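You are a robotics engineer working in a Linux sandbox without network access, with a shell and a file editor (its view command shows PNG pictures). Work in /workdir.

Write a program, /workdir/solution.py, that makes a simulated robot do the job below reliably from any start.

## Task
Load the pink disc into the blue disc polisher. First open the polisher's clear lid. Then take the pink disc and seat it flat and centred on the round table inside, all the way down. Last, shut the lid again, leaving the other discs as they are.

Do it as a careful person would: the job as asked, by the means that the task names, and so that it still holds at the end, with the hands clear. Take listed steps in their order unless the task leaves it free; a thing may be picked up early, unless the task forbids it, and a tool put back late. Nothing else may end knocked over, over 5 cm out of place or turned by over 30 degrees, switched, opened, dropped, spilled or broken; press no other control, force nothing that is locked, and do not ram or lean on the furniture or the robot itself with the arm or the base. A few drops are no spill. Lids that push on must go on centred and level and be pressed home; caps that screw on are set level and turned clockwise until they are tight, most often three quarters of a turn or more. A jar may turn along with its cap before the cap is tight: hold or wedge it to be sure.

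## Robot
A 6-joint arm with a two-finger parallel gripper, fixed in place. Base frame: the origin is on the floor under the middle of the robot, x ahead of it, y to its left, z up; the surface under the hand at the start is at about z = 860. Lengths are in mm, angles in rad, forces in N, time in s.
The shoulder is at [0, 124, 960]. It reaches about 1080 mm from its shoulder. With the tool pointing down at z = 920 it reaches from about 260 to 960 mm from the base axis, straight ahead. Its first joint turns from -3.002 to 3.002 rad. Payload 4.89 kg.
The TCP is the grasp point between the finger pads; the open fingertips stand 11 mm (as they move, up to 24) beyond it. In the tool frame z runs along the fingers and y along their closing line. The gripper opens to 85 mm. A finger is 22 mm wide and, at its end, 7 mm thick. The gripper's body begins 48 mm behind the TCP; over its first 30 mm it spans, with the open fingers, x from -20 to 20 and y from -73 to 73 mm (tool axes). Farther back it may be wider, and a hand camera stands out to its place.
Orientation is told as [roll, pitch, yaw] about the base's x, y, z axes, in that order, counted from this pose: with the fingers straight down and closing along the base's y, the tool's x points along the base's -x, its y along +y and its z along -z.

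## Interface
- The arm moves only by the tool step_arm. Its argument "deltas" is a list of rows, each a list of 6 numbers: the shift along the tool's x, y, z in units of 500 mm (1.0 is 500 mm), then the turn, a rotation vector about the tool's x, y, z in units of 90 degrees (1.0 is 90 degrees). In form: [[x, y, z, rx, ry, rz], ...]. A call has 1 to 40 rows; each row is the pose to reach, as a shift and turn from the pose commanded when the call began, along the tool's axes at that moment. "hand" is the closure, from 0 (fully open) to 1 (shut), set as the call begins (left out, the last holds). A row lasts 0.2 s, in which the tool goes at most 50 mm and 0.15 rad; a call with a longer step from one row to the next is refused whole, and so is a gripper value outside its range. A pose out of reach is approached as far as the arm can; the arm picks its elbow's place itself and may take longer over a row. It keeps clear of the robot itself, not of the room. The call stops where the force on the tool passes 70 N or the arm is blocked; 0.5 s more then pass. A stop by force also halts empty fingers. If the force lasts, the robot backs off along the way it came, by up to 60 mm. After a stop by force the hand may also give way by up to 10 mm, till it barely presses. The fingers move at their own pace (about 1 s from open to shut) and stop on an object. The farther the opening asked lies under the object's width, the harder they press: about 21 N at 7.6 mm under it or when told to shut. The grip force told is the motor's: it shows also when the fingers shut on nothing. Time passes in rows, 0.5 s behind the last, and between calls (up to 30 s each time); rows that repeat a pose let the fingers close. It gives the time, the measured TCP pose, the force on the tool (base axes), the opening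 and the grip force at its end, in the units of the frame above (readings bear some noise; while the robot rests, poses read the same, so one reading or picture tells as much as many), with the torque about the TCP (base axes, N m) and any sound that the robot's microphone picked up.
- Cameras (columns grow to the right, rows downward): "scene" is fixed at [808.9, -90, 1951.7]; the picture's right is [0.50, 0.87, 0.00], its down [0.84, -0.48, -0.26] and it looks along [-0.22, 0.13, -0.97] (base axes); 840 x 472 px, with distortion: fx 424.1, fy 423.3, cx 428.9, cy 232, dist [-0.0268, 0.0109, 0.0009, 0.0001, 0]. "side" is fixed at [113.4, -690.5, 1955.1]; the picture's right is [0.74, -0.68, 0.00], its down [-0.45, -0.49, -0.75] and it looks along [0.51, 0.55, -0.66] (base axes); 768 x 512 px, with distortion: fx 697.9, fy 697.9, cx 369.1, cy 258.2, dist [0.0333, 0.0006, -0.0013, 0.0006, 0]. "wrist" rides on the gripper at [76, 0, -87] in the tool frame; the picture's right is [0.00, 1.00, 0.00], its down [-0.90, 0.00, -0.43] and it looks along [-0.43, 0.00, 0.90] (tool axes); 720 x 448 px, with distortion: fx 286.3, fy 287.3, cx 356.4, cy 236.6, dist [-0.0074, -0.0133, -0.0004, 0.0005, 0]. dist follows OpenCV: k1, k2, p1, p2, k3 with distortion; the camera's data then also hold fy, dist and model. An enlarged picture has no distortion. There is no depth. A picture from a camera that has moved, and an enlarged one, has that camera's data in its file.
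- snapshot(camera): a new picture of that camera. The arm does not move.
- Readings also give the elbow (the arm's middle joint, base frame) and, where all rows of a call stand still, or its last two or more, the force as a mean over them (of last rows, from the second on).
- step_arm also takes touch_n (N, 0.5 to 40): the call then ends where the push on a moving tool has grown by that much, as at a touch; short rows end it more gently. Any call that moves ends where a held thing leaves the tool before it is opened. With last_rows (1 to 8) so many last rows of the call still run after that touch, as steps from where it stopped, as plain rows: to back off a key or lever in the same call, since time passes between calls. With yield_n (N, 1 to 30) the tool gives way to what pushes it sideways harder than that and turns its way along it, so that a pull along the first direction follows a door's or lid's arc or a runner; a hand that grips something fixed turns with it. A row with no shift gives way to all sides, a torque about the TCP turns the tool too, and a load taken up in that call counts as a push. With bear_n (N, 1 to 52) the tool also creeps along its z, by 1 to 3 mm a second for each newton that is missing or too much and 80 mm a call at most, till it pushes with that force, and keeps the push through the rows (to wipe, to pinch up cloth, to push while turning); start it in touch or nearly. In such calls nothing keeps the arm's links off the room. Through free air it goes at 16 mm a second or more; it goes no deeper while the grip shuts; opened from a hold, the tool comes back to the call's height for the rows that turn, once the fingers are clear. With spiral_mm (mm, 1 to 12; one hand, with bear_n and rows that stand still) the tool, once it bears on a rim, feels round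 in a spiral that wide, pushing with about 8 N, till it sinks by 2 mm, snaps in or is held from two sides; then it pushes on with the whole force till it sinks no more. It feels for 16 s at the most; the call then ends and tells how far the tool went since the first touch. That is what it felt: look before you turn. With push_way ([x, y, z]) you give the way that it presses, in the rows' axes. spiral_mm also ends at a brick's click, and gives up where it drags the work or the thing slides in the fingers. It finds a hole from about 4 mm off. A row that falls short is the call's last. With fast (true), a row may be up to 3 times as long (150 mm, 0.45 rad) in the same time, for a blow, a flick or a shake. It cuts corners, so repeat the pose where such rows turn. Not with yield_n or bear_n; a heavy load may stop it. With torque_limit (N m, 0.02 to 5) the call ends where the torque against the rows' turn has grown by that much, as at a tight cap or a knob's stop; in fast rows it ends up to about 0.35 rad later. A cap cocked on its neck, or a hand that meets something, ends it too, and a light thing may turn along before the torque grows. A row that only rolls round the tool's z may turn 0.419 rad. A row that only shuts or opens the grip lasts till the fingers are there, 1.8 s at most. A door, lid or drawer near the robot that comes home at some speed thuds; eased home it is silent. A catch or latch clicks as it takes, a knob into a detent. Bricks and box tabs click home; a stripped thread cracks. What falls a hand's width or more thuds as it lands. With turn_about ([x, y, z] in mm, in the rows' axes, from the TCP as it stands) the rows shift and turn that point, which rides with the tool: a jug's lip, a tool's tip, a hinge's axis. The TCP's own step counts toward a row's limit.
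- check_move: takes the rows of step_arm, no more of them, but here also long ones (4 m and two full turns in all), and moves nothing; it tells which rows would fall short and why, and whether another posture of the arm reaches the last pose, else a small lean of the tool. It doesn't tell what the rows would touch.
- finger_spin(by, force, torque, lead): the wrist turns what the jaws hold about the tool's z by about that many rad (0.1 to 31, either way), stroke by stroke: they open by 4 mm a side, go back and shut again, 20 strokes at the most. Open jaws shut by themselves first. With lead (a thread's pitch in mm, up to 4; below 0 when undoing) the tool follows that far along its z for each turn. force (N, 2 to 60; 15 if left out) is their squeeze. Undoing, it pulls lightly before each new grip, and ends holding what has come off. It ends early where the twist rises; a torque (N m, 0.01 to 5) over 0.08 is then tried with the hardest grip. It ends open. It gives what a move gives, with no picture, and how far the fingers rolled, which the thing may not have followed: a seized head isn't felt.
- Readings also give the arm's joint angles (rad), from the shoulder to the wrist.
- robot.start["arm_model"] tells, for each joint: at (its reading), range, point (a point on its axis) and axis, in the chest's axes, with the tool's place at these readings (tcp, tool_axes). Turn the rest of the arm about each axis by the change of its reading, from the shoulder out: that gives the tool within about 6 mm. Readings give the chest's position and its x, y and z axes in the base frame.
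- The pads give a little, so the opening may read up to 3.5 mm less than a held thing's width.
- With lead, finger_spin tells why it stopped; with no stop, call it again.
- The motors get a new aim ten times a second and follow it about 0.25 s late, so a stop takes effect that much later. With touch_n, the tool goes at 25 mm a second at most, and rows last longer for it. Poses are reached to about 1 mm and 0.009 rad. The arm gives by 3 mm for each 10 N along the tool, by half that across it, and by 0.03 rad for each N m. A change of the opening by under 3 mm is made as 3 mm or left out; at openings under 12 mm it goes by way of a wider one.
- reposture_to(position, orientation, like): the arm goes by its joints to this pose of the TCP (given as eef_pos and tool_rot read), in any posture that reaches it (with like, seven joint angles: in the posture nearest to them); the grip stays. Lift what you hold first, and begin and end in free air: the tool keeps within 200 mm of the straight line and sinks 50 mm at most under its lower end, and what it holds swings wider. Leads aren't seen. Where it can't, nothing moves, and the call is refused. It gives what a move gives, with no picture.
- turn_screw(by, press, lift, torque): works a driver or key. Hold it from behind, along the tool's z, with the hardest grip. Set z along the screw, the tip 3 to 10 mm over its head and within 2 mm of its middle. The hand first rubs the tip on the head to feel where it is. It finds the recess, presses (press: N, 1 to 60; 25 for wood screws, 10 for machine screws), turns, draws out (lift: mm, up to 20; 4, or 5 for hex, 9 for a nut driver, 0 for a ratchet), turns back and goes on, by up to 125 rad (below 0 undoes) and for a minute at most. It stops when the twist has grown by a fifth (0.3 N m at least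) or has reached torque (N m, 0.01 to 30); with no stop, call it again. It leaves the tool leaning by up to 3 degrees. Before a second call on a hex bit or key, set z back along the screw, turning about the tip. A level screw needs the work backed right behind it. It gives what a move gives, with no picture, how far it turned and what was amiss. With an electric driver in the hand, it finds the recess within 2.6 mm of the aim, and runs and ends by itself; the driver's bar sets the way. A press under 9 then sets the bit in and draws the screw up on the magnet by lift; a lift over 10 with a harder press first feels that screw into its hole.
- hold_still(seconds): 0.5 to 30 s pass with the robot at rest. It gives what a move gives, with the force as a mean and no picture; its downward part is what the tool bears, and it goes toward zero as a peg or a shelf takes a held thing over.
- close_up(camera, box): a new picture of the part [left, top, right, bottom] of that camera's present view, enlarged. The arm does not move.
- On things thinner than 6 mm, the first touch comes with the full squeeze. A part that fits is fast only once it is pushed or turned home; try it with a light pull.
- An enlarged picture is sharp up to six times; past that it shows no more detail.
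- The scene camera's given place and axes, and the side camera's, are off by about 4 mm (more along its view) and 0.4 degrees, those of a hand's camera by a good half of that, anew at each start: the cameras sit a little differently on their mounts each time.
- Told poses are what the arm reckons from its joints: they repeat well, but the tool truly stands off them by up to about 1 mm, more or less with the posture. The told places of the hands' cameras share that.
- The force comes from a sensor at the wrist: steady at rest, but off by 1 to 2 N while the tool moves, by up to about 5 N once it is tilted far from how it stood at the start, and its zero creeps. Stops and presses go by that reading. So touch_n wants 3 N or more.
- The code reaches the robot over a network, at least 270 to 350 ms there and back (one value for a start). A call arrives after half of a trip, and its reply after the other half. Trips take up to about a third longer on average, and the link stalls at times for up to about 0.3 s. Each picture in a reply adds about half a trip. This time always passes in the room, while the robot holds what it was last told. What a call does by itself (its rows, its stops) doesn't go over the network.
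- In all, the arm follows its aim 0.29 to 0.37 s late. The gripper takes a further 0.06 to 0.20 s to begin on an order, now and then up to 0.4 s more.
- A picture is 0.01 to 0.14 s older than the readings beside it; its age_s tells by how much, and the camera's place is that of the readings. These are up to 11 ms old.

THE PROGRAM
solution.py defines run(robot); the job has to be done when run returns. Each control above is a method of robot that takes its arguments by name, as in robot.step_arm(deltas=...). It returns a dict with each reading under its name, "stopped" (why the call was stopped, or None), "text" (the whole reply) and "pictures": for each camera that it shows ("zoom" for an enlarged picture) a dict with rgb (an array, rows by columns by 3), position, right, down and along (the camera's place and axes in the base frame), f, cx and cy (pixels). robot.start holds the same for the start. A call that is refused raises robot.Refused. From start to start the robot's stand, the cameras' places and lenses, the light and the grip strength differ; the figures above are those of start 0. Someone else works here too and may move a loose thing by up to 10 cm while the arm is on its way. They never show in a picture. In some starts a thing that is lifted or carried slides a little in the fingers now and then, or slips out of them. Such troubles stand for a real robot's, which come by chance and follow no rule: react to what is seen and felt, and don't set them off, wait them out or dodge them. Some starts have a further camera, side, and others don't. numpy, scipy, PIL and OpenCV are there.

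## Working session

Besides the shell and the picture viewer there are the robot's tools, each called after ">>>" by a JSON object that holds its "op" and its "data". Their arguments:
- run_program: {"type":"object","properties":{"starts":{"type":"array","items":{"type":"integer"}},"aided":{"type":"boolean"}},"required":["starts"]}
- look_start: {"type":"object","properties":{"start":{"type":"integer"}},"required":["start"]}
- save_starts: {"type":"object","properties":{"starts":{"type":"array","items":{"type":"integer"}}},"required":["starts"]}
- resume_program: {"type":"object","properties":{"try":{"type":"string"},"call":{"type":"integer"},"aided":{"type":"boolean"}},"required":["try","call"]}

Start 0 reads:
t: 0.0
eef_pos: [368.6, 298.9, 1219.5]
tool_rot: [0.0, 0.0, 0.0]
force: [0.0, 0.0, 0.0]
ft_torque: [0.0, 0.0, 0.0]
grip_width: 85.2
grip_force: 0.0
joint angles: [0.452, -0.178, 0.0, 1.534, 1.358, 1.571, 0.452]
elbow: [-9.8, -26.0, 1377.9]
chest position: [0.3, 0.1, 960.0]
chest axes: [[1.0, -0.0001, 0.0], [0.0001, 1.0, 0.0], [0.0, 0.0, 1.0]]
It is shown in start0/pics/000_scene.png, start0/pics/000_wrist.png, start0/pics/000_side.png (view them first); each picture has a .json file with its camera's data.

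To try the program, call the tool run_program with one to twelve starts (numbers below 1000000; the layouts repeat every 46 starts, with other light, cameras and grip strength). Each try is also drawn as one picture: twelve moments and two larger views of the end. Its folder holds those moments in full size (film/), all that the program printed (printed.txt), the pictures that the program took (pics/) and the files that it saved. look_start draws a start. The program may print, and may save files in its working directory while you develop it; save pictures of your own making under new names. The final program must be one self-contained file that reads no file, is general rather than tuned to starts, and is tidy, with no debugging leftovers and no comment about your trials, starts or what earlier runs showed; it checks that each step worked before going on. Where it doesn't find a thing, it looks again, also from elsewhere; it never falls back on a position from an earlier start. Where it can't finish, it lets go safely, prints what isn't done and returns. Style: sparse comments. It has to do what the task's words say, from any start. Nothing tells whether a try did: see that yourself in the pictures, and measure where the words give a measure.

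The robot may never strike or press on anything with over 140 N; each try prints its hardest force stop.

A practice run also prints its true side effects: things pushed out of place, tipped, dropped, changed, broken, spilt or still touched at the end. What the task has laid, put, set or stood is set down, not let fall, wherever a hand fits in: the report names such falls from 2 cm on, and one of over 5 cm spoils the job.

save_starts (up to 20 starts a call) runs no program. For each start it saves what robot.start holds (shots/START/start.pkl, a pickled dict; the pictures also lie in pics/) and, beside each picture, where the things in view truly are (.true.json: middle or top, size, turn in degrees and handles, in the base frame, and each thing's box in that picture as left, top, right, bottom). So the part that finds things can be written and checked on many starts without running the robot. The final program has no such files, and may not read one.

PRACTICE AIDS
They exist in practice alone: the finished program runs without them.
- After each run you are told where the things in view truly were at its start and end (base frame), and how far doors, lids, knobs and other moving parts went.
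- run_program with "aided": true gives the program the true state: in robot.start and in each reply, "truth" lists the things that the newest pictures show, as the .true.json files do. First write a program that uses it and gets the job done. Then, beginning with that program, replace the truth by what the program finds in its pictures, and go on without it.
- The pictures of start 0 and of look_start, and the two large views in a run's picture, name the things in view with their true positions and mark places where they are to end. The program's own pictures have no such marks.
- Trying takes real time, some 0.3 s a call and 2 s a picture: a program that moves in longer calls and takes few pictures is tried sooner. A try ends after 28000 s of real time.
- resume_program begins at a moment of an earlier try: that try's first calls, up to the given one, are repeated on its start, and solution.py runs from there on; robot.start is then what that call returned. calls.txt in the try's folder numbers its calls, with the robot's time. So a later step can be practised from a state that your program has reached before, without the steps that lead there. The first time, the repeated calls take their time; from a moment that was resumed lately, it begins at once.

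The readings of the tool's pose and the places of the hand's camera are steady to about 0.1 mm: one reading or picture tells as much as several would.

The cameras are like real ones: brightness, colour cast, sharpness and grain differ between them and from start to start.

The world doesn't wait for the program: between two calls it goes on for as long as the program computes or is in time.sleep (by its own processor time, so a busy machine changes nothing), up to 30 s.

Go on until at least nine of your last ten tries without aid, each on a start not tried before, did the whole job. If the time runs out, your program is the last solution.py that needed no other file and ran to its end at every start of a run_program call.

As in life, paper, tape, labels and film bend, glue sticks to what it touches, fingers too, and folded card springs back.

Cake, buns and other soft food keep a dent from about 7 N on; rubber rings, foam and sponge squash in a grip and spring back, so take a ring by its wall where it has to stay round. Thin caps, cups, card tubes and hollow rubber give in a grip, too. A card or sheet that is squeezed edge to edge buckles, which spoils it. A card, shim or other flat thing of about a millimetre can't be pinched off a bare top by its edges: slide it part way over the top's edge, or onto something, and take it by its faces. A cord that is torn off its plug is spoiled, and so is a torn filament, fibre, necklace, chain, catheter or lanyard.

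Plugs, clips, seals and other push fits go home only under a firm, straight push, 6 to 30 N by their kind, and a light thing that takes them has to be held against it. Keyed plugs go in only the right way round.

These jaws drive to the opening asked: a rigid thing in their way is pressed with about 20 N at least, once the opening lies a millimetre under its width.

```bash
cd /workdir; ls -laR . | head -50; cat start0/pics/*.json; nproc; python3 -c "import sys, numpy, scipy, cv2; print(sys.version, numpy.__version__, scipy.__version__, cv2.__version__)"
```

```text
.:
total 16
drwxr-xr-x  4 agent agent 4096 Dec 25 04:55 .
drwxr-xr-x 22 root  root  4096 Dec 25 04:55 ..
drwxr-xr-x  2 agent agent 4096 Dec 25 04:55 pics
drwxr-xr-x  3 agent agent 4096 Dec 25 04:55 start0

./pics:
total 8
drwxr-xr-x 2 agent agent 4096 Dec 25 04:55 .
drwxr-xr-x 4 agent agent 4096 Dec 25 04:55 ..

./start0:
total 12
drwxr-xr-x 3 agent agent 4096 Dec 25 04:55 .
drwxr-xr-x 4 agent agent 4096 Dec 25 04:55 ..
drwxr-xr-x 2 agent agent 4096 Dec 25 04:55 pics

./start0/pics:
total 1612
drwxr-xr-x 2 agent agent   4096 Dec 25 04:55 .
drwxr-xr-x 3 agent agent   4096 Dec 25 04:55 ..
-rw-r--r-- 1 agent agent    272 Jan  1  1970 000_scene.json
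-rw-r--r-- 1 agent agent 604781 Jan  1  1970 000_scene.png
-rw-r--r-- 1 agent agent    273 Jan  1  1970 000_side.json
-rw-r--r-- 1 agent agent 621667 Jan  1  1970 000_side.png
-rw-r--r-- 1 agent agent    268 Jan  1  1970 000_wrist.json
-rw-r--r-- 1 agent agent 401237 Jan  1  1970 000_wrist.png
{"position": [808.9, -90.0, 1951.7], "right": [0.4976, 0.8674, 0.0], "down": [0.8387, -0.4812, -0.255], "along": [-0.2212, 0.1269, -0.9669], "f": 424.1, "cx": 428.9, "cy": 232.0, "fy": 423.3, "dist": [-0.0268, 0.0109, 0.0009, 0.0001, 0], "model": "radial", "age_s": 0.028}{"position": [113.4, -690.5, 1955.1], "right": [0.7375, -0.6753, 0.0], "down": [-0.447, -0.4882, -0.7495], "along": [0.5062, 0.5528, -0.662], "f": 697.9, "cx": 369.1, "cy": 258.2, "fy": 697.9, "dist": [0.0333, 0.0006, -0.0013, 0.0006, 0], "model": "radial", "age_s": 0.041}{"position": [293.6, 298.3, 1305.9], "right": [-0.0001, 1.0, 0.0], "down": [0.9029, 0.0001, 0.4299], "along": [0.4299, -0.0, -0.9029], "f": 286.3, "cx": 356.4, "cy": 236.6, "fy": 287.3, "dist": [-0.0074, -0.0133, -0.0004, 0.0005, 0], "model": "radial", "age_s": 0.023}2
3.13.15 (main, Aug  5 2026, 12:25:43) [GCC 15.3.0] 2.3.5 1.16.1 4.12.0
```

View /workdir/start0/pics/000_scene.png

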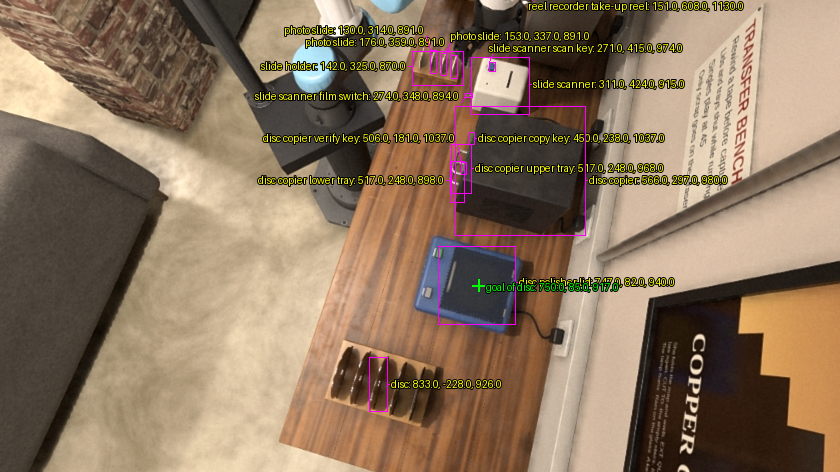

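View /workdir/start0/pics/000_wrist.png

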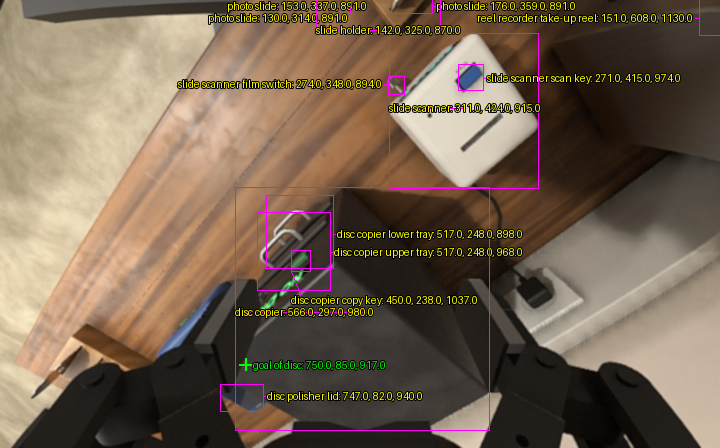

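View /workdir/start0/pics/000_side.png

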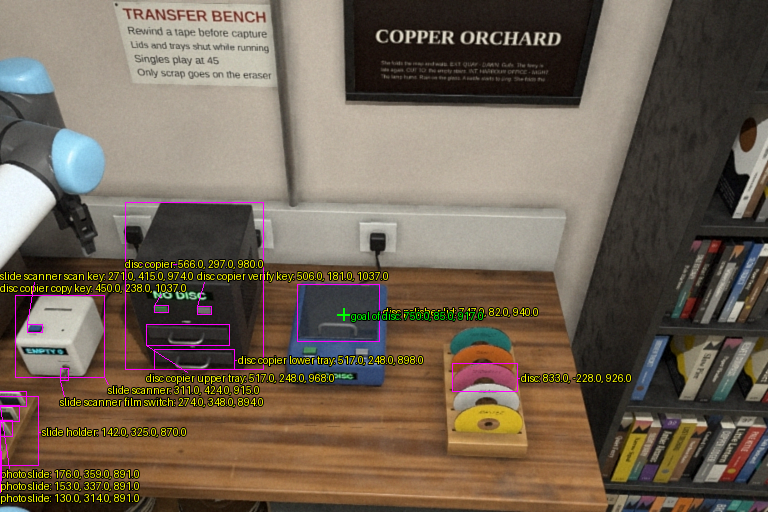

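>>> {"op": "save_starts", "data": {"starts": [0,1,2,3,4,5,6,7,8,9,10,11,12,13,14,15,16,17,18,19]}}

```text
shots/0: start.pkl, pics/000_scene.true.json, pics/000_wrist.true.json, pics/000_side.true.json
shots/1: start.pkl, pics/000_scene.true.json, pics/000_wrist.true.json, pics/000_side.true.json
shots/2: start.pkl, pics/000_scene.true.json, pics/000_wrist.true.json, pics/000_side.true.json
shots/3: start.pkl, pics/000_scene.true.json, pics/000_wrist.true.json, pics/000_side.true.json
shots/4: start.pkl, pics/000_scene.true.json, pics/000_wrist.true.json, pics/000_side.true.json
shots/5: start.pkl, pics/000_scene.true.json, pics/000_wrist.true.json, pics/000_side.true.json
shots/6: start.pkl, pics/000_scene.true.json, pics/000_wrist.true.json, pics/000_side.true.json
shots/7: start.pkl, pics/000_scene.true.json, pics/000_wrist.true.json, pics/000_side.true.json
shots/8: start.pkl, pics/000_scene.true.json, pics/000_wrist.true.json, pics/000_side.true.json
shots/9: start.pkl, pics/000_scene.true.json, pics/000_wrist.true.json, pics/000_side.true.json
shots/10: start.pkl, pics/000_scene.true.json, pics/000_wrist.true.json, pics/000_side.true.json
shots/11: start.pkl, pics/000_scene.true.json, pics/000_wrist.true.json, pics/000_side.true.json
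shots/12: start.pkl, pics/000_scene.true.json, pics/000_wrist.true.json, pics/000_side.true.json
shots/13: start.pkl, pics/000_scene.true.json, pics/000_wrist.true.json, pics/000_side.true.json
shots/14: start.pkl, pics/000_scene.true.json, pics/000_wrist.true.json, pics/000_side.true.json
shots/15: start.pkl, pics/000_scene.true.json, pics/000_wrist.true.json, pics/000_side.true.json
shots/16: start.pkl, pics/000_scene.true.json, pics/000_wrist.true.json, pics/000_side.true.json
shots/17: start.pkl, pics/000_scene.true.json, pics/000_wrist.true.json, pics/000_side.true.json
shots/18: start.pkl, pics/000_scene.true.json, pics/000_wrist.true.json, pics/000_side.true.json
shots/19: start.pkl, pics/000_scene.true.json, pics/000_wrist.true.json, pics/000_side.true.json
```

>>> {"op": "save_starts", "data": {"starts": [20,21,22,23,24,25,26,27,28,29,30,31,32,33,34,35]}}

```text
shots/20: start.pkl, pics/000_scene.true.json, pics/000_wrist.true.json, pics/000_side.true.json
shots/21: start.pkl, pics/000_scene.true.json, pics/000_wrist.true.json, pics/000_side.true.json
shots/22: start.pkl, pics/000_scene.true.json, pics/000_wrist.true.json, pics/000_side.true.json
shots/23: start.pkl, pics/000_scene.true.json, pics/000_wrist.true.json, pics/000_side.true.json
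shots/24: start.pkl, pics/000_scene.true.json, pics/000_wrist.true.json, pics/000_side.true.json
shots/25: start.pkl, pics/000_scene.true.json, pics/000_wrist.true.json, pics/000_side.true.json
shots/26: start.pkl, pics/000_scene.true.json, pics/000_wrist.true.json, pics/000_side.true.json
shots/27: start.pkl, pics/000_scene.true.json, pics/000_wrist.true.json, pics/000_side.true.json
shots/28: start.pkl, pics/000_scene.true.json, pics/000_wrist.true.json, pics/000_side.true.json
shots/29: start.pkl, pics/000_scene.true.json, pics/000_wrist.true.json, pics/000_side.true.json
shots/30: start.pkl, pics/000_scene.true.json, pics/000_wrist.true.json, pics/000_side.true.json
shots/31: start.pkl, pics/000_scene.true.json, pics/000_wrist.true.json, pics/000_side.true.json
shots/32: start.pkl, pics/000_scene.true.json, pics/000_wrist.true.json, pics/000_side.true.json
shots/33: start.pkl, pics/000_scene.true.json, pics/000_wrist.true.json, pics/000_side.true.json
shots/34: start.pkl, pics/000_scene.true.json, pics/000_wrist.true.json, pics/000_side.true.json
shots/35: start.pkl, pics/000_scene.true.json, pics/000_wrist.true.json, pics/000_side.true.json
```

```bash
cd /workdir; ls shots/0 shots/0/pics; cat shots/0/pics/000_scene.true.json; echo; python3 -c "
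import pickle
s=pickle.load(open('shots/0/start.pkl','rb'))
for k,v in s.items():
    if k=='pictures':
        for c,p in v.items(): print(c,{a:(b if a!='rgb' else b.shape) for a,b in p.items()})
    else: print(k,repr(v))
"
```

```text
shots/0:
pics
start.pkl

shots/0/pics:
000_scene.json
000_scene.png
000_scene.true.json
000_side.json
000_side.png
000_side.true.json
000_wrist.json
000_wrist.png
000_wrist.true.json
{"time_s": 0.0, "things": [{"name": "disc polisher lid", "centre": [747.0, 82.0, 940.0], "handles": [[704.0, 40.0, 966.0]], "moves": "turns", "axis": [-0.71, 0.71, 0.0], "pivot": [806.0, 141.0, 937.0], "now": -0.0, "shut_open": [0.0, 100.0], "box": [438, 246, 515, 324]}, {"name": "disc", "centre": [833.0, -228.0, 926.0], "size": [120.0, 120.0, 2.0], "yaw": -45.0, "tilt": 93, "foot_top_z": [866.0, 986.0], "box": [369, 357, 387, 411]}, {"name": "disc polisher well", "top": [750.0, 85.0, 917.0], "size": [132.0, 132.0], "yaw": -45.0}, {"name": "disc copier copy key", "centre": [450.0, 238.0, 1037.0], "moves": "slides", "axis": [0.71, 0.71, 0.0], "now": -0.0, "shut_open": [0.0, 3.0], "box": [469, 132, 474, 144]}, {"name": "disc copier verify key", "centre": [506.0, 181.0, 1037.0], "moves": "slides", "axis": [0.71, 0.71, 0.0], "now": -0.0, "shut_open": [0.0, 3.0], "box": [461, 162, 466, 174]}, {"name": "slide scanner scan key", "centre": [271.0, 415.0, 974.0], "moves": "slides", "axis": [0.0, 0.0, -1.0], "now": -0.0, "shut_open": [0.0, 3.0], "box": [489, 62, 495, 71]}, {"name": "disc copier upper tray", "centre": [517.0, 248.0, 968.0], "handles": [[459.0, 190.0, 975.0]], "moves": "slides", "axis": [-0.71, -0.71, 0.0], "now": 0.0, "shut_open": [0.0, 150.0], "box": [451, 144, 471, 193]}, {"name": "disc copier", "centre": [566.0, 297.0, 980.0], "size": [190.0, 240.0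, 240.0], "yaw": -45.0, "tilt": 0, "foot_top_z": [860.0, 1100.0], "box": [455, 106, 585, 235]}, {"name": "slide scanner", "centre": [311.0, 424.0, 915.0], "size": [110.0, 130.0, 110.0], "yaw": -45.0, "tilt": 0, "foot_top_z": [860.0, 970.0], "box": [471, 57, 529, 114]}, {"name": "slide scanner film switch", "centre": [274.0, 348.0, 894.0], "moves": "turns", "axis": [-0.71, 0.71, 0.0], "pivot": [285.0, 358.0, 900.0], "now": -0.0, "shut_open": [0.0, 40.0], "box": [465, 93, 472, 97]}, {"name": "disc copier lower tray", "centre": [517.0, 248.0, 898.0], "handles": [[459.0, 190.0, 905.0]], "moves": "slides", "axis": [-0.71, -0.71, 0.0], "now": 0.0, "shut_open": [0.0, 150.0], "box": [450, 161, 464, 202]}, {"name": "photo slide", "centre": [176.0, 359.0, 891.0], "size": [50.0, 50.0, 3.0], "yaw": -45.0, "tilt": 90, "foot_top_z": [866.0, 916.0], "box": [451, 55, 457, 78]}, {"name": "reel recorder take-up reel", "centre": [151.0, 608.0, 1130.0], "moves": "turns", "axis": [-0.71, -0.71, 0.0], "pivot": [217.0, 674.0, 1130.0], "now": 0.0, "shut_open": [0.0, 360.0], "box": [528, -12, 536, -2]}, {"name": "photo slide", "centre": [153.0, 337.0, 891.0], "size": [50.0, 50.0, 3.0], "yaw": -45.0, "tilt": 90, "foot_top_z": [866.0, 916.0], "box": [441, 53, 446, 75]}, {"name": "photo slide", "centre": [130.0, 314.0, 891.0], "size": [50.0, 50.0, 3.0], "yaw": -45.0, "tilt": 90, "foot_top_z": [866.0, 916.0], "box": [430, 50, 436, 73]}, {"name": "slide holder", "centre": [142.0, 325.0, 870.0], "size": [70.0, 136.0, 20.0], "yaw": -45.0, "tilt": 0, "foot_top_z": [860.0, 880.0], "box": [412, 51, 463, 85]}]}
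stopped None
text 't: 0.0\neef_pos: [368.6, 298.9, 1219.5]\ntool_rot: [0.0, 0.0, 0.0]\nforce: [0.0, 0.0, 0.0]\nft_torque: [0.0, 0.0, 0.0]\ngrip_width: 85.2\ngrip_force: 0.0\njoint angles: [0.452, -0.178, 0.0, 1.534, 1.358, 1.571, 0.452]\nelbow: [-9.8, -26.0, 1377.9]\nchest position: [0.3, 0.1, 960.0]\nchest axes: [[1.0, -0.0001, 0.0], [0.0001, 1.0, 0.0], [0.0, 0.0, 1.0]]'
t 0.0
eef_pos [368.6, 298.9, 1219.5]
tool_rot [0.0, 0.0, 0.0]
force [0.0, 0.0, 0.0]
ft_torque [0.0, 0.0, 0.0]
grip_width 85.2
grip_force 0.0
joint angles [0.452, -0.178, 0.0, 1.534, 1.358, 1.571, 0.452]
elbow [-9.8, -26.0, 1377.9]
chest position [0.3, 0.1, 960.0]
chest axes [[1.0, -0.0001, 0.0], [0.0001, 1.0, 0.0], [0.0, 0.0, 1.0]]
scene {'position': array([ 808.9,  -90. , 1951.7]), 'right': array([0.4976, 0.8674, 0.    ]), 'down': array([ 0.8387, -0.4812, -0.255 ]), 'along': array([-0.2212,  0.1269, -0.9669]), 'f': 424.1, 'cx': 428.9, 'cy': 232.0, 'fy': 423.3, 'dist': array([-0.0268,  0.0109,  0.0009,  0.0001,  0.    ]), 'model': 'radial', 'age_s': 0.028, 'rgb': (472, 840, 3)}
wrist {'position': array([ 293.6,  298.3, 1305.9]), 'right': array([-1.e-04,  1.e+00,  0.e+00]), 'down': array([9.029e-01, 1.000e-04, 4.299e-01]), 'along': array([ 0.4299, -0.    , -0.9029]), 'f': 286.3, 'cx': 356.4, 'cy': 236.6, 'fy': 287.3, 'dist': array([-0.0074, -0.0133, -0.0004,  0.0005,  0.    ]), 'model': 'radial', 'age_s': 0.023, 'rgb': (448, 720, 3)}
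side {'position': array([ 113.4, -690.5, 1955.1]), 'right': array([ 0.7375, -0.6753,  0.    ]), 'down': array([-0.447 , -0.4882, -0.7495]), 'along': array([ 0.5062,  0.5528, -0.662 ]), 'f': 697.9, 'cx': 369.1, 'cy': 258.2, 'fy': 697.9, 'dist': array([ 0.0333,  0.0006, -0.0013,  0.0006,  0.    ]), 'model': 'radial', 'age_s': 0.041, 'rgb': (512, 768, 3)}
arm_model {'at': [0.45221, -0.1775, 0.0, 1.53467, 1.35752, 1.57062, 0.45239], 'range': [[-2.96706, 2.96706], [-1.65806, 1.95477], [0.0, 0.0], [0.03491, 2.86234], [-1.15192, 4.76475], [-2.96706, 2.96706], [-3.05433, 3.05433]], 'point': [[60.0, 0.0, 0.0], [-0.3, 124.1, 0.0], [-0.3, 124.1, 0.0], [-10.6, -26.5, 418.3], [334.0, 140.9, 501.4], [278.5, 255.1, 501.4], [368.5, 298.8, 401.5]], 'axis': [[0.0, 0.0, 1.0], [-0.4369, 0.8995, 0.0], [0.0, 0.0, 0.0], [-0.4369, 0.8995, 0.0], [0.4369, -0.8995, 0.0], [-0.8995, -0.4369, -0.0003], [0.0002, 0.0003, -1.0]], 'slides': [False, False, False, False, False, False, False], 'tcp': [368.5, 298.9, 259.4], 'tool_axes': [[-1.0, 0.0002, -0.0002], [0.0002, 1.0, 0.0003], [0.0002, 0.0003, -1.0]]}
```

```bash
cd /workdir; cat > lst.py <<'E'
import pickle, json, glob, numpy as np
for i in range(46):
    try: s=pickle.load(open(f'shots/{i}/start.pkl','rb'))
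    except: continue
    th={}
    for f in glob.glob(f'shots/{i}/pics/*.true.json'):
        for t in json.load(open(f))['things']: th[t['name']]=t
    l=th.get('disc polisher lid',{}); d=th.get('disc',{}); w=th.get('disc polisher well',{})
    print(i, list(s['pictures']), np.round(s['eef_pos']), 'lid',l.get('centre'),l.get('handles'),l.get('pivot'),l.get('shut_open'),'well',w.get('top'),w.get('size'),w.get('yaw'),'disc',d.get('centre'),d.get('size'),d.get('yaw'),d.get('tilt'))
E
python3 lst.py
python3 - <<'E'
import cv2, numpy as np
for c in ['scene','side']:
  for k in range(3):
    ims=[]
    for i in range(k*12,k*12+12):
        im=cv2.imread(f'/workdir/shots/{i}/pics/000_{c}.png')
        im=cv2.resize(im,(640,400 if c=='side' else 360)); cv2.putText(im,str(i),(5,25),0,1,(0,255,255),2); ims.append(im)
    cv2.imwrite(f'/tmp/m_{c}{k}.png',np.vstack([np.hstack(ims[j*3:j*3+3]) for j in range(4)]))
E
```

```text
0 ['scene', 'wrist', 'side'] [ 369.  299. 1220.] lid [747.0, 82.0, 940.0] [[704.0, 40.0, 966.0]] [806.0, 141.0, 937.0] [0.0, 100.0] well [750.0, 85.0, 917.0] [132.0, 132.0] -45.0 disc [833.0, -228.0, 926.0] [120.0, 120.0, 2.0] -45.0 93
1 ['scene', 'wrist', 'side'] [ 359.  147. 1298.] lid [782.0, 189.0, 940.0] [[740.0, 146.0, 966.0]] [841.0, 247.0, 937.0] [0.0, 100.0] well [785.0, 191.0, 917.0] [132.0, 132.0] -45.0 disc [868.0, -122.0, 926.0] [120.0, 120.0, 2.0] -45.0 93
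2 ['scene', 'wrist', 'side'] [ 307.  362. 1235.] lid [782.0, 118.0, 940.0] [[740.0, 75.0, 966.0]] [841.0, 176.0, 937.0] [0.0, 100.0] well [785.0, 120.0, 917.0] [132.0, 132.0] -45.0 disc [868.0, -193.0, 926.0] [120.0, 120.0, 2.0] -45.0 93
3 ['scene', 'wrist', 'side'] [ 378.  -88. 1285.] lid [712.0, 118.0, 940.0] [[669.0, 75.0, 966.0]] [770.0, 176.0, 937.0] [0.0, 100.0] well [714.0, 120.0, 917.0] [132.0, 132.0] -45.0 disc [797.0, -193.0, 926.0] [120.0, 120.0, 2.0] -45.0 93
4 ['scene', 'wrist', 'side'] [ 384.  -60. 1251.] lid [747.0, 153.0, 940.0] [[704.0, 110.0, 966.0]] [805.0, 212.0, 937.0] [0.0, 100.0] well [750.0, 156.0, 917.0] [132.0, 132.0] -45.0 disc [832.0, -157.0, 926.0] [120.0, 120.0, 2.0] -45.0 93
5 ['scene', 'wrist', 'side'] [ 539. -112. 1220.] lid [747.0, 82.0, 940.0] [[704.0, 40.0, 966.0]] [806.0, 141.0, 937.0] [0.0, 100.0] well [750.0, 85.0, 917.0] [132.0, 132.0] -45.0 disc [864.0, -196.0, 926.0] [120.0, 120.0, 2.0] -45.0 93
6 ['scene', 'wrist', 'side'] [ 419. -221. 1264.] lid [782.0, 188.0, 940.0] [[740.0, 146.0, 966.0]] [841.0, 247.0, 937.0] [0.0, 100.0] well [785.0, 191.0, 917.0] [132.0, 132.0] -45.0 disc [868.0, -122.0, 926.0] [120.0, 120.0, 2.0] -45.0 93
7 ['scene', 'wrist', 'side'] [ 467.  -85. 1225.] lid [782.0, 118.0, 940.0] [[740.0, 75.0, 966.0]] [841.0, 176.0, 937.0] [0.0, 100.0] well [785.0, 120.0, 917.0] [132.0, 132.0] -45.0 disc [868.0, -193.0, 926.0] [120.0, 120.0, 2.0] -45.0 93
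8 ['scene', 'wrist', 'side'] [ 354.  158. 1300.] lid [712.0, 118.0, 940.0] [[669.0, 75.0, 966.0]] [770.0, 176.0, 937.0] [0.0, 100.0] well [714.0, 120.0, 917.0] [132.0, 132.0] -45.0 disc [797.0, -193.0, 926.0] [120.0, 120.0, 2.0] -45.0 93
9 ['scene', 'wrist', 'side'] [ 315.  227. 1280.] lid [747.0, 153.0, 940.0] [[704.0, 110.0, 966.0]] [805.0, 212.0, 937.0] [0.0, 100.0] well [750.0, 156.0, 917.0] [132.0, 132.0] -45.0 disc [832.0, -157.0, 926.0] [120.0, 120.0, 2.0] -45.0 93
10 ['scene', 'wrist', 'side'] [ 473.  -40. 1260.] lid [747.0, 83.0, 940.0] [[704.0, 40.0, 966.0]] [805.0, 141.0, 937.0] [0.0, 100.0] well [750.0, 85.0, 917.0] [132.0, 132.0] -45.0 disc [833.0, -228.0, 926.0] [120.0, 120.0, 2.0] -45.0 93
11 ['scene', 'wrist', 'side'] [ 369. -120. 1320.] lid [782.0, 189.0, 940.0] [[740.0, 146.0, 966.0]] [841.0, 247.0, 937.0] [0.0, 100.0] well [785.0, 191.0, 917.0] [132.0, 132.0] -45.0 disc [868.0, -122.0, 926.0] [120.0, 120.0, 2.0] -45.0 93
12 ['scene', 'wrist', 'side'] [ 338.  192. 1233.] lid [782.0, 118.0, 940.0] [[740.0, 75.0, 966.0]] [841.0, 176.0, 937.0] [0.0, 100.0] well [785.0, 120.0, 917.0] [132.0, 132.0] -45.0 disc [868.0, -193.0, 926.0] [120.0, 120.0, 2.0] -45.0 93
13 ['scene', 'wrist', 'side'] [ 330.  204. 1229.] lid [712.0, 118.0, 940.0] [[669.0, 75.0, 966.0]] [770.0, 176.0, 937.0] [0.0, 100.0] well [714.0, 120.0, 917.0] [132.0, 132.0] -45.0 disc [797.0, -193.0, 926.0] [120.0, 120.0, 2.0] -45.0 93
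14 ['scene', 'wrist', 'side'] [ 312. -230. 1292.] lid [747.0, 153.0, 940.0] [[704.0, 110.0, 966.0]] [805.0, 212.0, 937.0] [0.0, 100.0] well [750.0, 156.0, 917.0] [132.0, 132.0] -45.0 disc [832.0, -157.0, 926.0] [120.0, 120.0, 2.0] -45.0 93
15 ['scene', 'wrist', 'side'] [ 468.   76. 1218.] lid [747.0, 82.0, 940.0] [[704.0, 40.0, 966.0]] [806.0, 141.0, 937.0] [0.0, 100.0] well [750.0, 85.0, 917.0] [132.0, 132.0] -45.0 disc [833.0, -228.0, 926.0] [120.0, 120.0, 2.0] -45.0 93
16 ['scene', 'wrist', 'side'] [ 290.  344. 1243.] lid [782.0, 189.0, 940.0] [[740.0, 146.0, 966.0]] [841.0, 247.0, 937.0] [0.0, 100.0] well [785.0, 191.0, 917.0] [132.0, 132.0] -45.0 disc [868.0, -122.0, 926.0] [120.0, 120.0, 2.0] -45.0 93
17 ['scene', 'wrist', 'side'] [ 515. -139. 1191.] lid [782.0, 118.0, 940.0] [[740.0, 75.0, 966.0]] [841.0, 176.0, 937.0] [0.0, 100.0] well [785.0, 120.0, 917.0] [132.0, 132.0] -45.0 disc [836.0, -225.0, 926.0] [120.0, 120.0, 2.0] -45.0 93
18 ['scene', 'wrist', 'side'] [ 381.   75. 1294.] lid [712.0, 118.0, 940.0] [[669.0, 75.0, 966.0]] [770.0, 176.0, 937.0] [0.0, 100.0] well [714.0, 120.0, 917.0] [132.0, 132.0] -45.0 disc [797.0, -193.0, 926.0] [120.0, 120.0, 2.0] -45.0 93
19 ['scene', 'wrist', 'side'] [ 378. -288. 1288.] lid [747.0, 153.0, 940.0] [[704.0, 110.0, 966.0]] [805.0, 212.0, 937.0] [0.0, 100.0] well [750.0, 156.0, 917.0] [132.0, 132.0] -45.0 disc [832.0, -157.0, 926.0] [120.0, 120.0, 2.0] -45.0 93
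20 ['scene', 'wrist', 'side'] [ 368.  259. 1220.] lid [747.0, 82.0, 940.0] [[704.0, 40.0, 966.0]] [805.0, 141.0, 937.0] [0.0, 100.0] well [750.0, 85.0, 917.0] [132.0, 132.0] -45.0 disc [833.0, -228.0, 926.0] [120.0, 120.0, 2.0] -45.0 93
21 ['scene', 'wrist', 'side'] [ 332.  202. 1257.] lid [782.0, 189.0, 940.0] [[740.0, 146.0, 966.0]] [841.0, 247.0, 937.0] [0.0, 100.0] well [785.0, 191.0, 917.0] [132.0, 132.0] -45.0 disc [868.0, -122.0, 926.0] [120.0, 120.0, 2.0] -45.0 93
22 ['scene', 'wrist', 'side'] [ 334.  337. 1258.] lid [782.0, 118.0, 940.0] [[740.0, 75.0, 966.0]] [841.0, 176.0, 937.0] [0.0, 100.0] well [785.0, 120.0, 917.0] [132.0, 132.0] -45.0 disc [868.0, -193.0, 926.0] [120.0, 120.0, 2.0] -45.0 93
23 ['scene', 'wrist', 'side'] [ 474.   10. 1276.] lid [712.0, 118.0, 940.0] [[669.0, 75.0, 966.0]] [770.0, 176.0, 937.0] [0.0, 100.0] well [714.0, 120.0, 917.0] [132.0, 132.0] -45.0 disc [797.0, -193.0, 926.0] [120.0, 120.0, 2.0] -45.0 93
24 ['scene', 'wrist', 'side'] [ 404. -248. 1262.] lid [747.0, 153.0, 940.0] [[704.0, 110.0, 966.0]] [805.0, 211.0, 937.0] [0.0, 100.0] well [750.0, 156.0, 917.0] [132.0, 132.0] -45.0 disc [832.0, -158.0, 926.0] [120.0, 120.0, 2.0] -45.0 93
25 ['scene', 'wrist', 'side'] [ 452.  141. 1247.] lid [747.0, 82.0, 940.0] [[704.0, 40.0, 966.0]] [805.0, 141.0, 937.0] [0.0, 100.0] well [750.0, 85.0, 917.0] [132.0, 132.0] -45.0 disc [833.0, -228.0, 926.0] [120.0, 120.0, 2.0] -45.0 93
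26 ['scene', 'wrist', 'side'] [ 463.  -39. 1298.] lid [782.0, 188.0, 940.0] [[740.0, 146.0, 966.0]] [841.0, 247.0, 937.0] [0.0, 100.0] well [785.0, 191.0, 917.0] [132.0, 132.0] -45.0 disc [868.0, -122.0, 926.0] [120.0, 120.0, 2.0] -45.0 93
27 ['scene', 'wrist', 'side'] [ 559.   18. 1257.] lid [782.0, 118.0, 940.0] [[740.0, 75.0, 966.0]] [841.0, 176.0, 937.0] [0.0, 100.0] well [785.0, 120.0, 917.0] [132.0, 132.0] -45.0 disc [868.0, -193.0, 926.0] [120.0, 120.0, 2.0] -45.0 93
28 ['scene', 'wrist', 'side'] [ 297. -249. 1307.] lid [712.0, 118.0, 940.0] [[669.0, 75.0, 966.0]] [770.0, 176.0, 937.0] [0.0, 100.0] well [714.0, 120.0, 917.0] [132.0, 132.0] -45.0 disc [797.0, -193.0, 926.0] [120.0, 120.0, 2.0] -45.0 93
29 ['scene', 'wrist', 'side'] [ 425.  211. 1224.] lid [747.0, 153.0, 940.0] [[704.0, 110.0, 966.0]] [805.0, 212.0, 937.0] [0.0, 100.0] well [750.0, 156.0, 917.0] [132.0, 132.0] -45.0 disc [832.0, -157.0, 926.0] [120.0, 120.0, 2.0] -45.0 93
30 ['scene', 'wrist', 'side'] [ 400.  285. 1244.] lid [782.0, 118.0, 940.0] [[740.0, 75.0, 966.0]] [841.0, 176.0, 937.0] [0.0, 100.0] well [785.0, 120.0, 917.0] [132.0, 132.0] -45.0 disc [868.0, -193.0, 926.0] [120.0, 120.0, 2.0] -45.0 93
31 ['scene', 'wrist', 'side'] [ 473.  -18. 1261.] lid [712.0, 118.0, 940.0] [[669.0, 75.0, 966.0]] [770.0, 176.0, 937.0] [0.0, 100.0] well [714.0, 120.0, 917.0] [132.0, 132.0] -45.0 disc [797.0, -193.0, 926.0] [120.0, 120.0, 2.0] -45.0 93
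32 ['scene', 'wrist', 'side'] [ 462.  108. 1261.] lid [747.0, 153.0, 940.0] [[704.0, 110.0, 966.0]] [805.0, 212.0, 937.0] [0.0, 100.0] well [750.0, 156.0, 917.0] [132.0, 132.0] -45.0 disc [832.0, -157.0, 926.0] [120.0, 120.0, 2.0] -45.0 93
33 ['scene', 'wrist', 'side'] [ 480. -289. 1231.] lid [782.0, 118.0, 940.0] [[740.0, 75.0, 966.0]] [841.0, 176.0, 937.0] [0.0, 100.0] well [785.0, 120.0, 917.0] [132.0, 132.0] -45.0 disc [804.0, -256.0, 926.0] [120.0, 120.0, 2.0] -45.0 93
34 ['scene', 'wrist', 'side'] [ 445.  295. 1224.] lid [712.0, 118.0, 940.0] [[669.0, 75.0, 966.0]] [770.0, 176.0, 937.0] [0.0, 100.0] well [714.0, 120.0, 917.0] [132.0, 132.0] -45.0 disc [797.0, -193.0, 926.0] [120.0, 120.0, 2.0] -45.0 93
35 ['scene', 'wrist', 'side'] [ 237.  308. 1304.] lid [747.0, 153.0, 940.0] [[704.0, 110.0, 966.0]] [805.0, 211.0, 937.0] [0.0, 100.0] well [750.0, 156.0, 917.0] [132.0, 132.0] -45.0 disc [832.0, -158.0, 926.0] [120.0, 120.0, 2.0] -45.0 93
```

View /tmp/m_scene0.png

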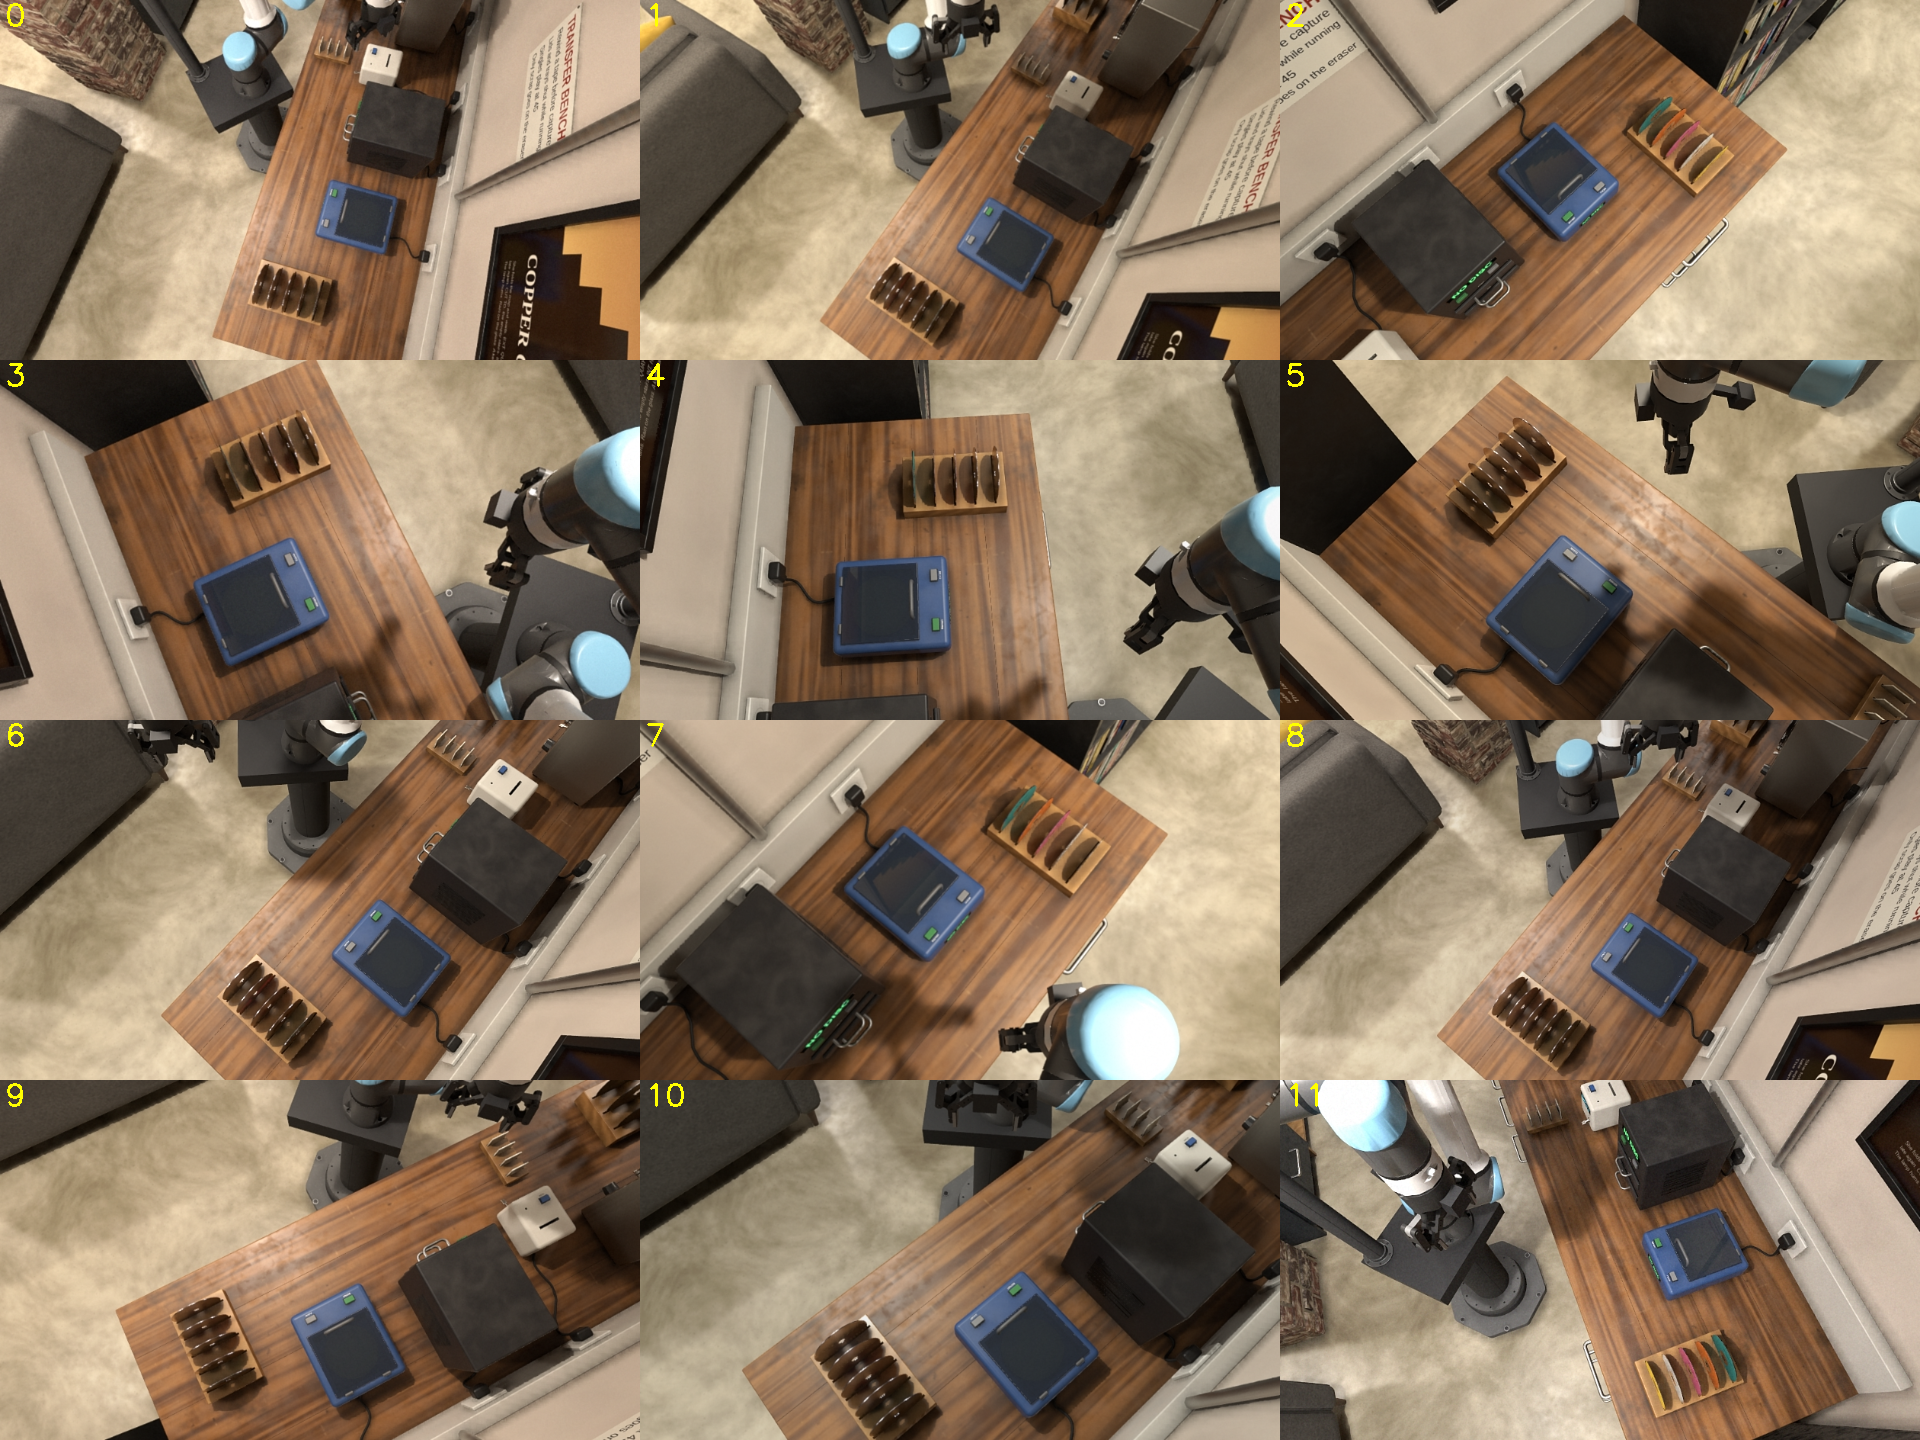

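View /tmp/m_side0.png

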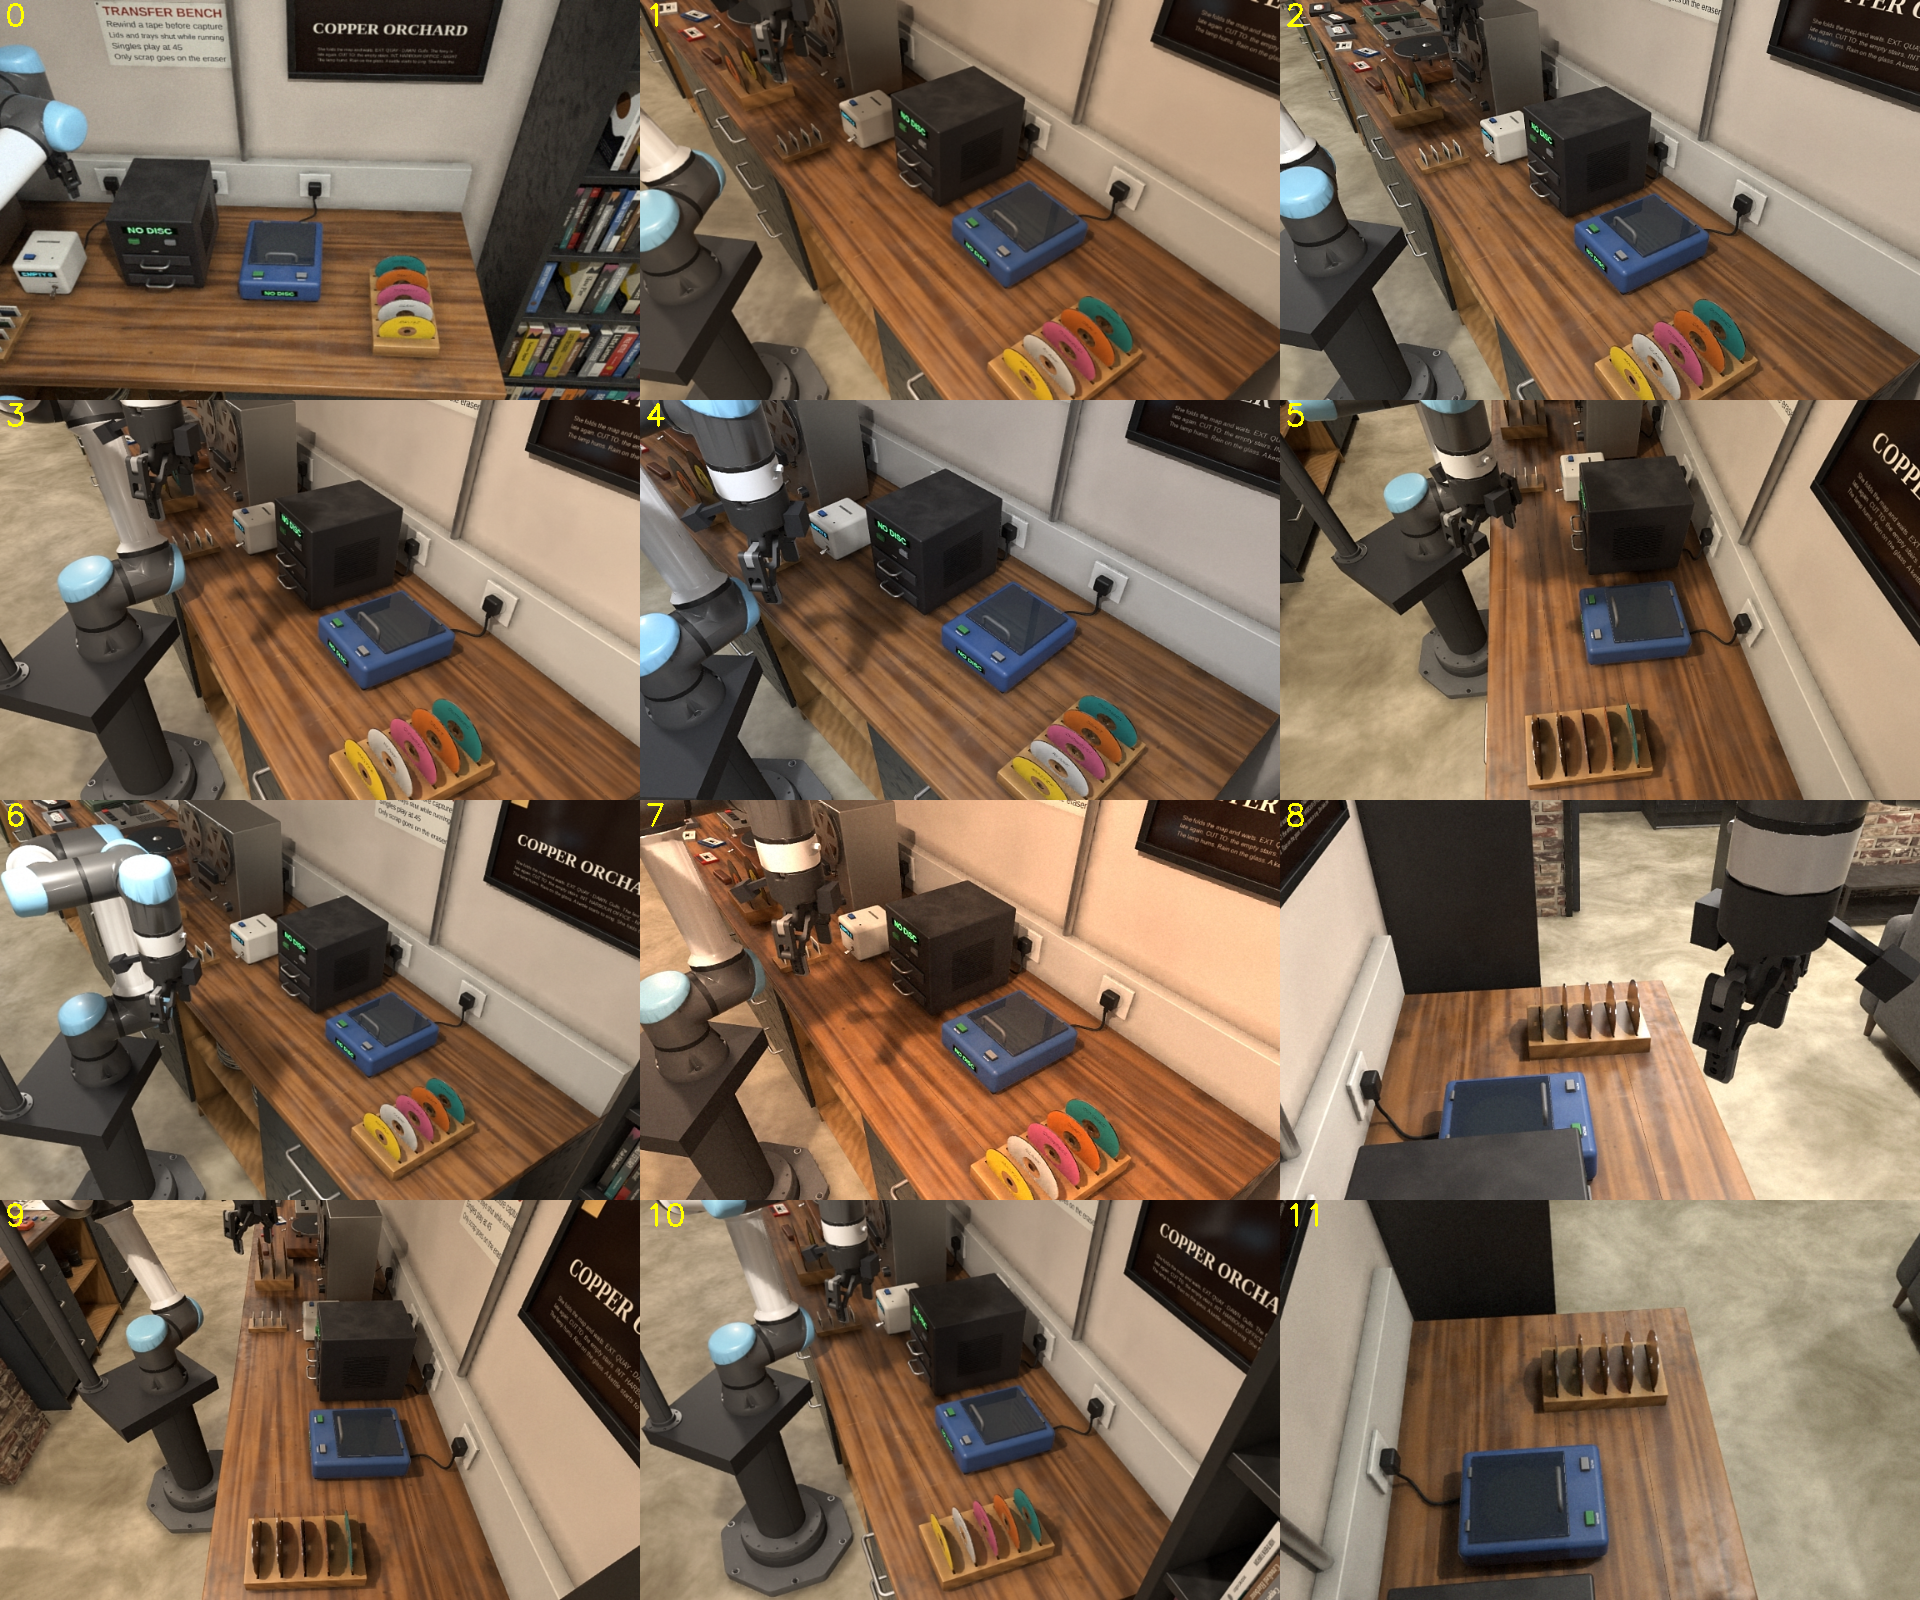

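>>> {"op": "save_starts", "data": {"starts": [36,37,38,39,40,41,42,43,44,45]}}

```text
shots/36: start.pkl, pics/000_scene.true.json, pics/000_wrist.true.json, pics/000_side.true.json
shots/37: start.pkl, pics/000_scene.true.json, pics/000_wrist.true.json, pics/000_side.true.json
shots/38: start.pkl, pics/000_scene.true.json, pics/000_wrist.true.json, pics/000_side.true.json
shots/39: start.pkl, pics/000_scene.true.json, pics/000_wrist.true.json, pics/000_side.true.json
shots/40: start.pkl, pics/000_scene.true.json, pics/000_wrist.true.json, pics/000_side.true.json
shots/41: start.pkl, pics/000_scene.true.json, pics/000_wrist.true.json, pics/000_side.true.json
shots/42: start.pkl, pics/000_scene.true.json, pics/000_wrist.true.json, pics/000_side.true.json
shots/43: start.pkl, pics/000_scene.true.json, pics/000_wrist.true.json, pics/000_side.true.json
shots/44: start.pkl, pics/000_scene.true.json, pics/000_wrist.true.json, pics/000_side.true.json
shots/45: start.pkl, pics/000_scene.true.json, pics/000_wrist.true.json, pics/000_side.true.json
```

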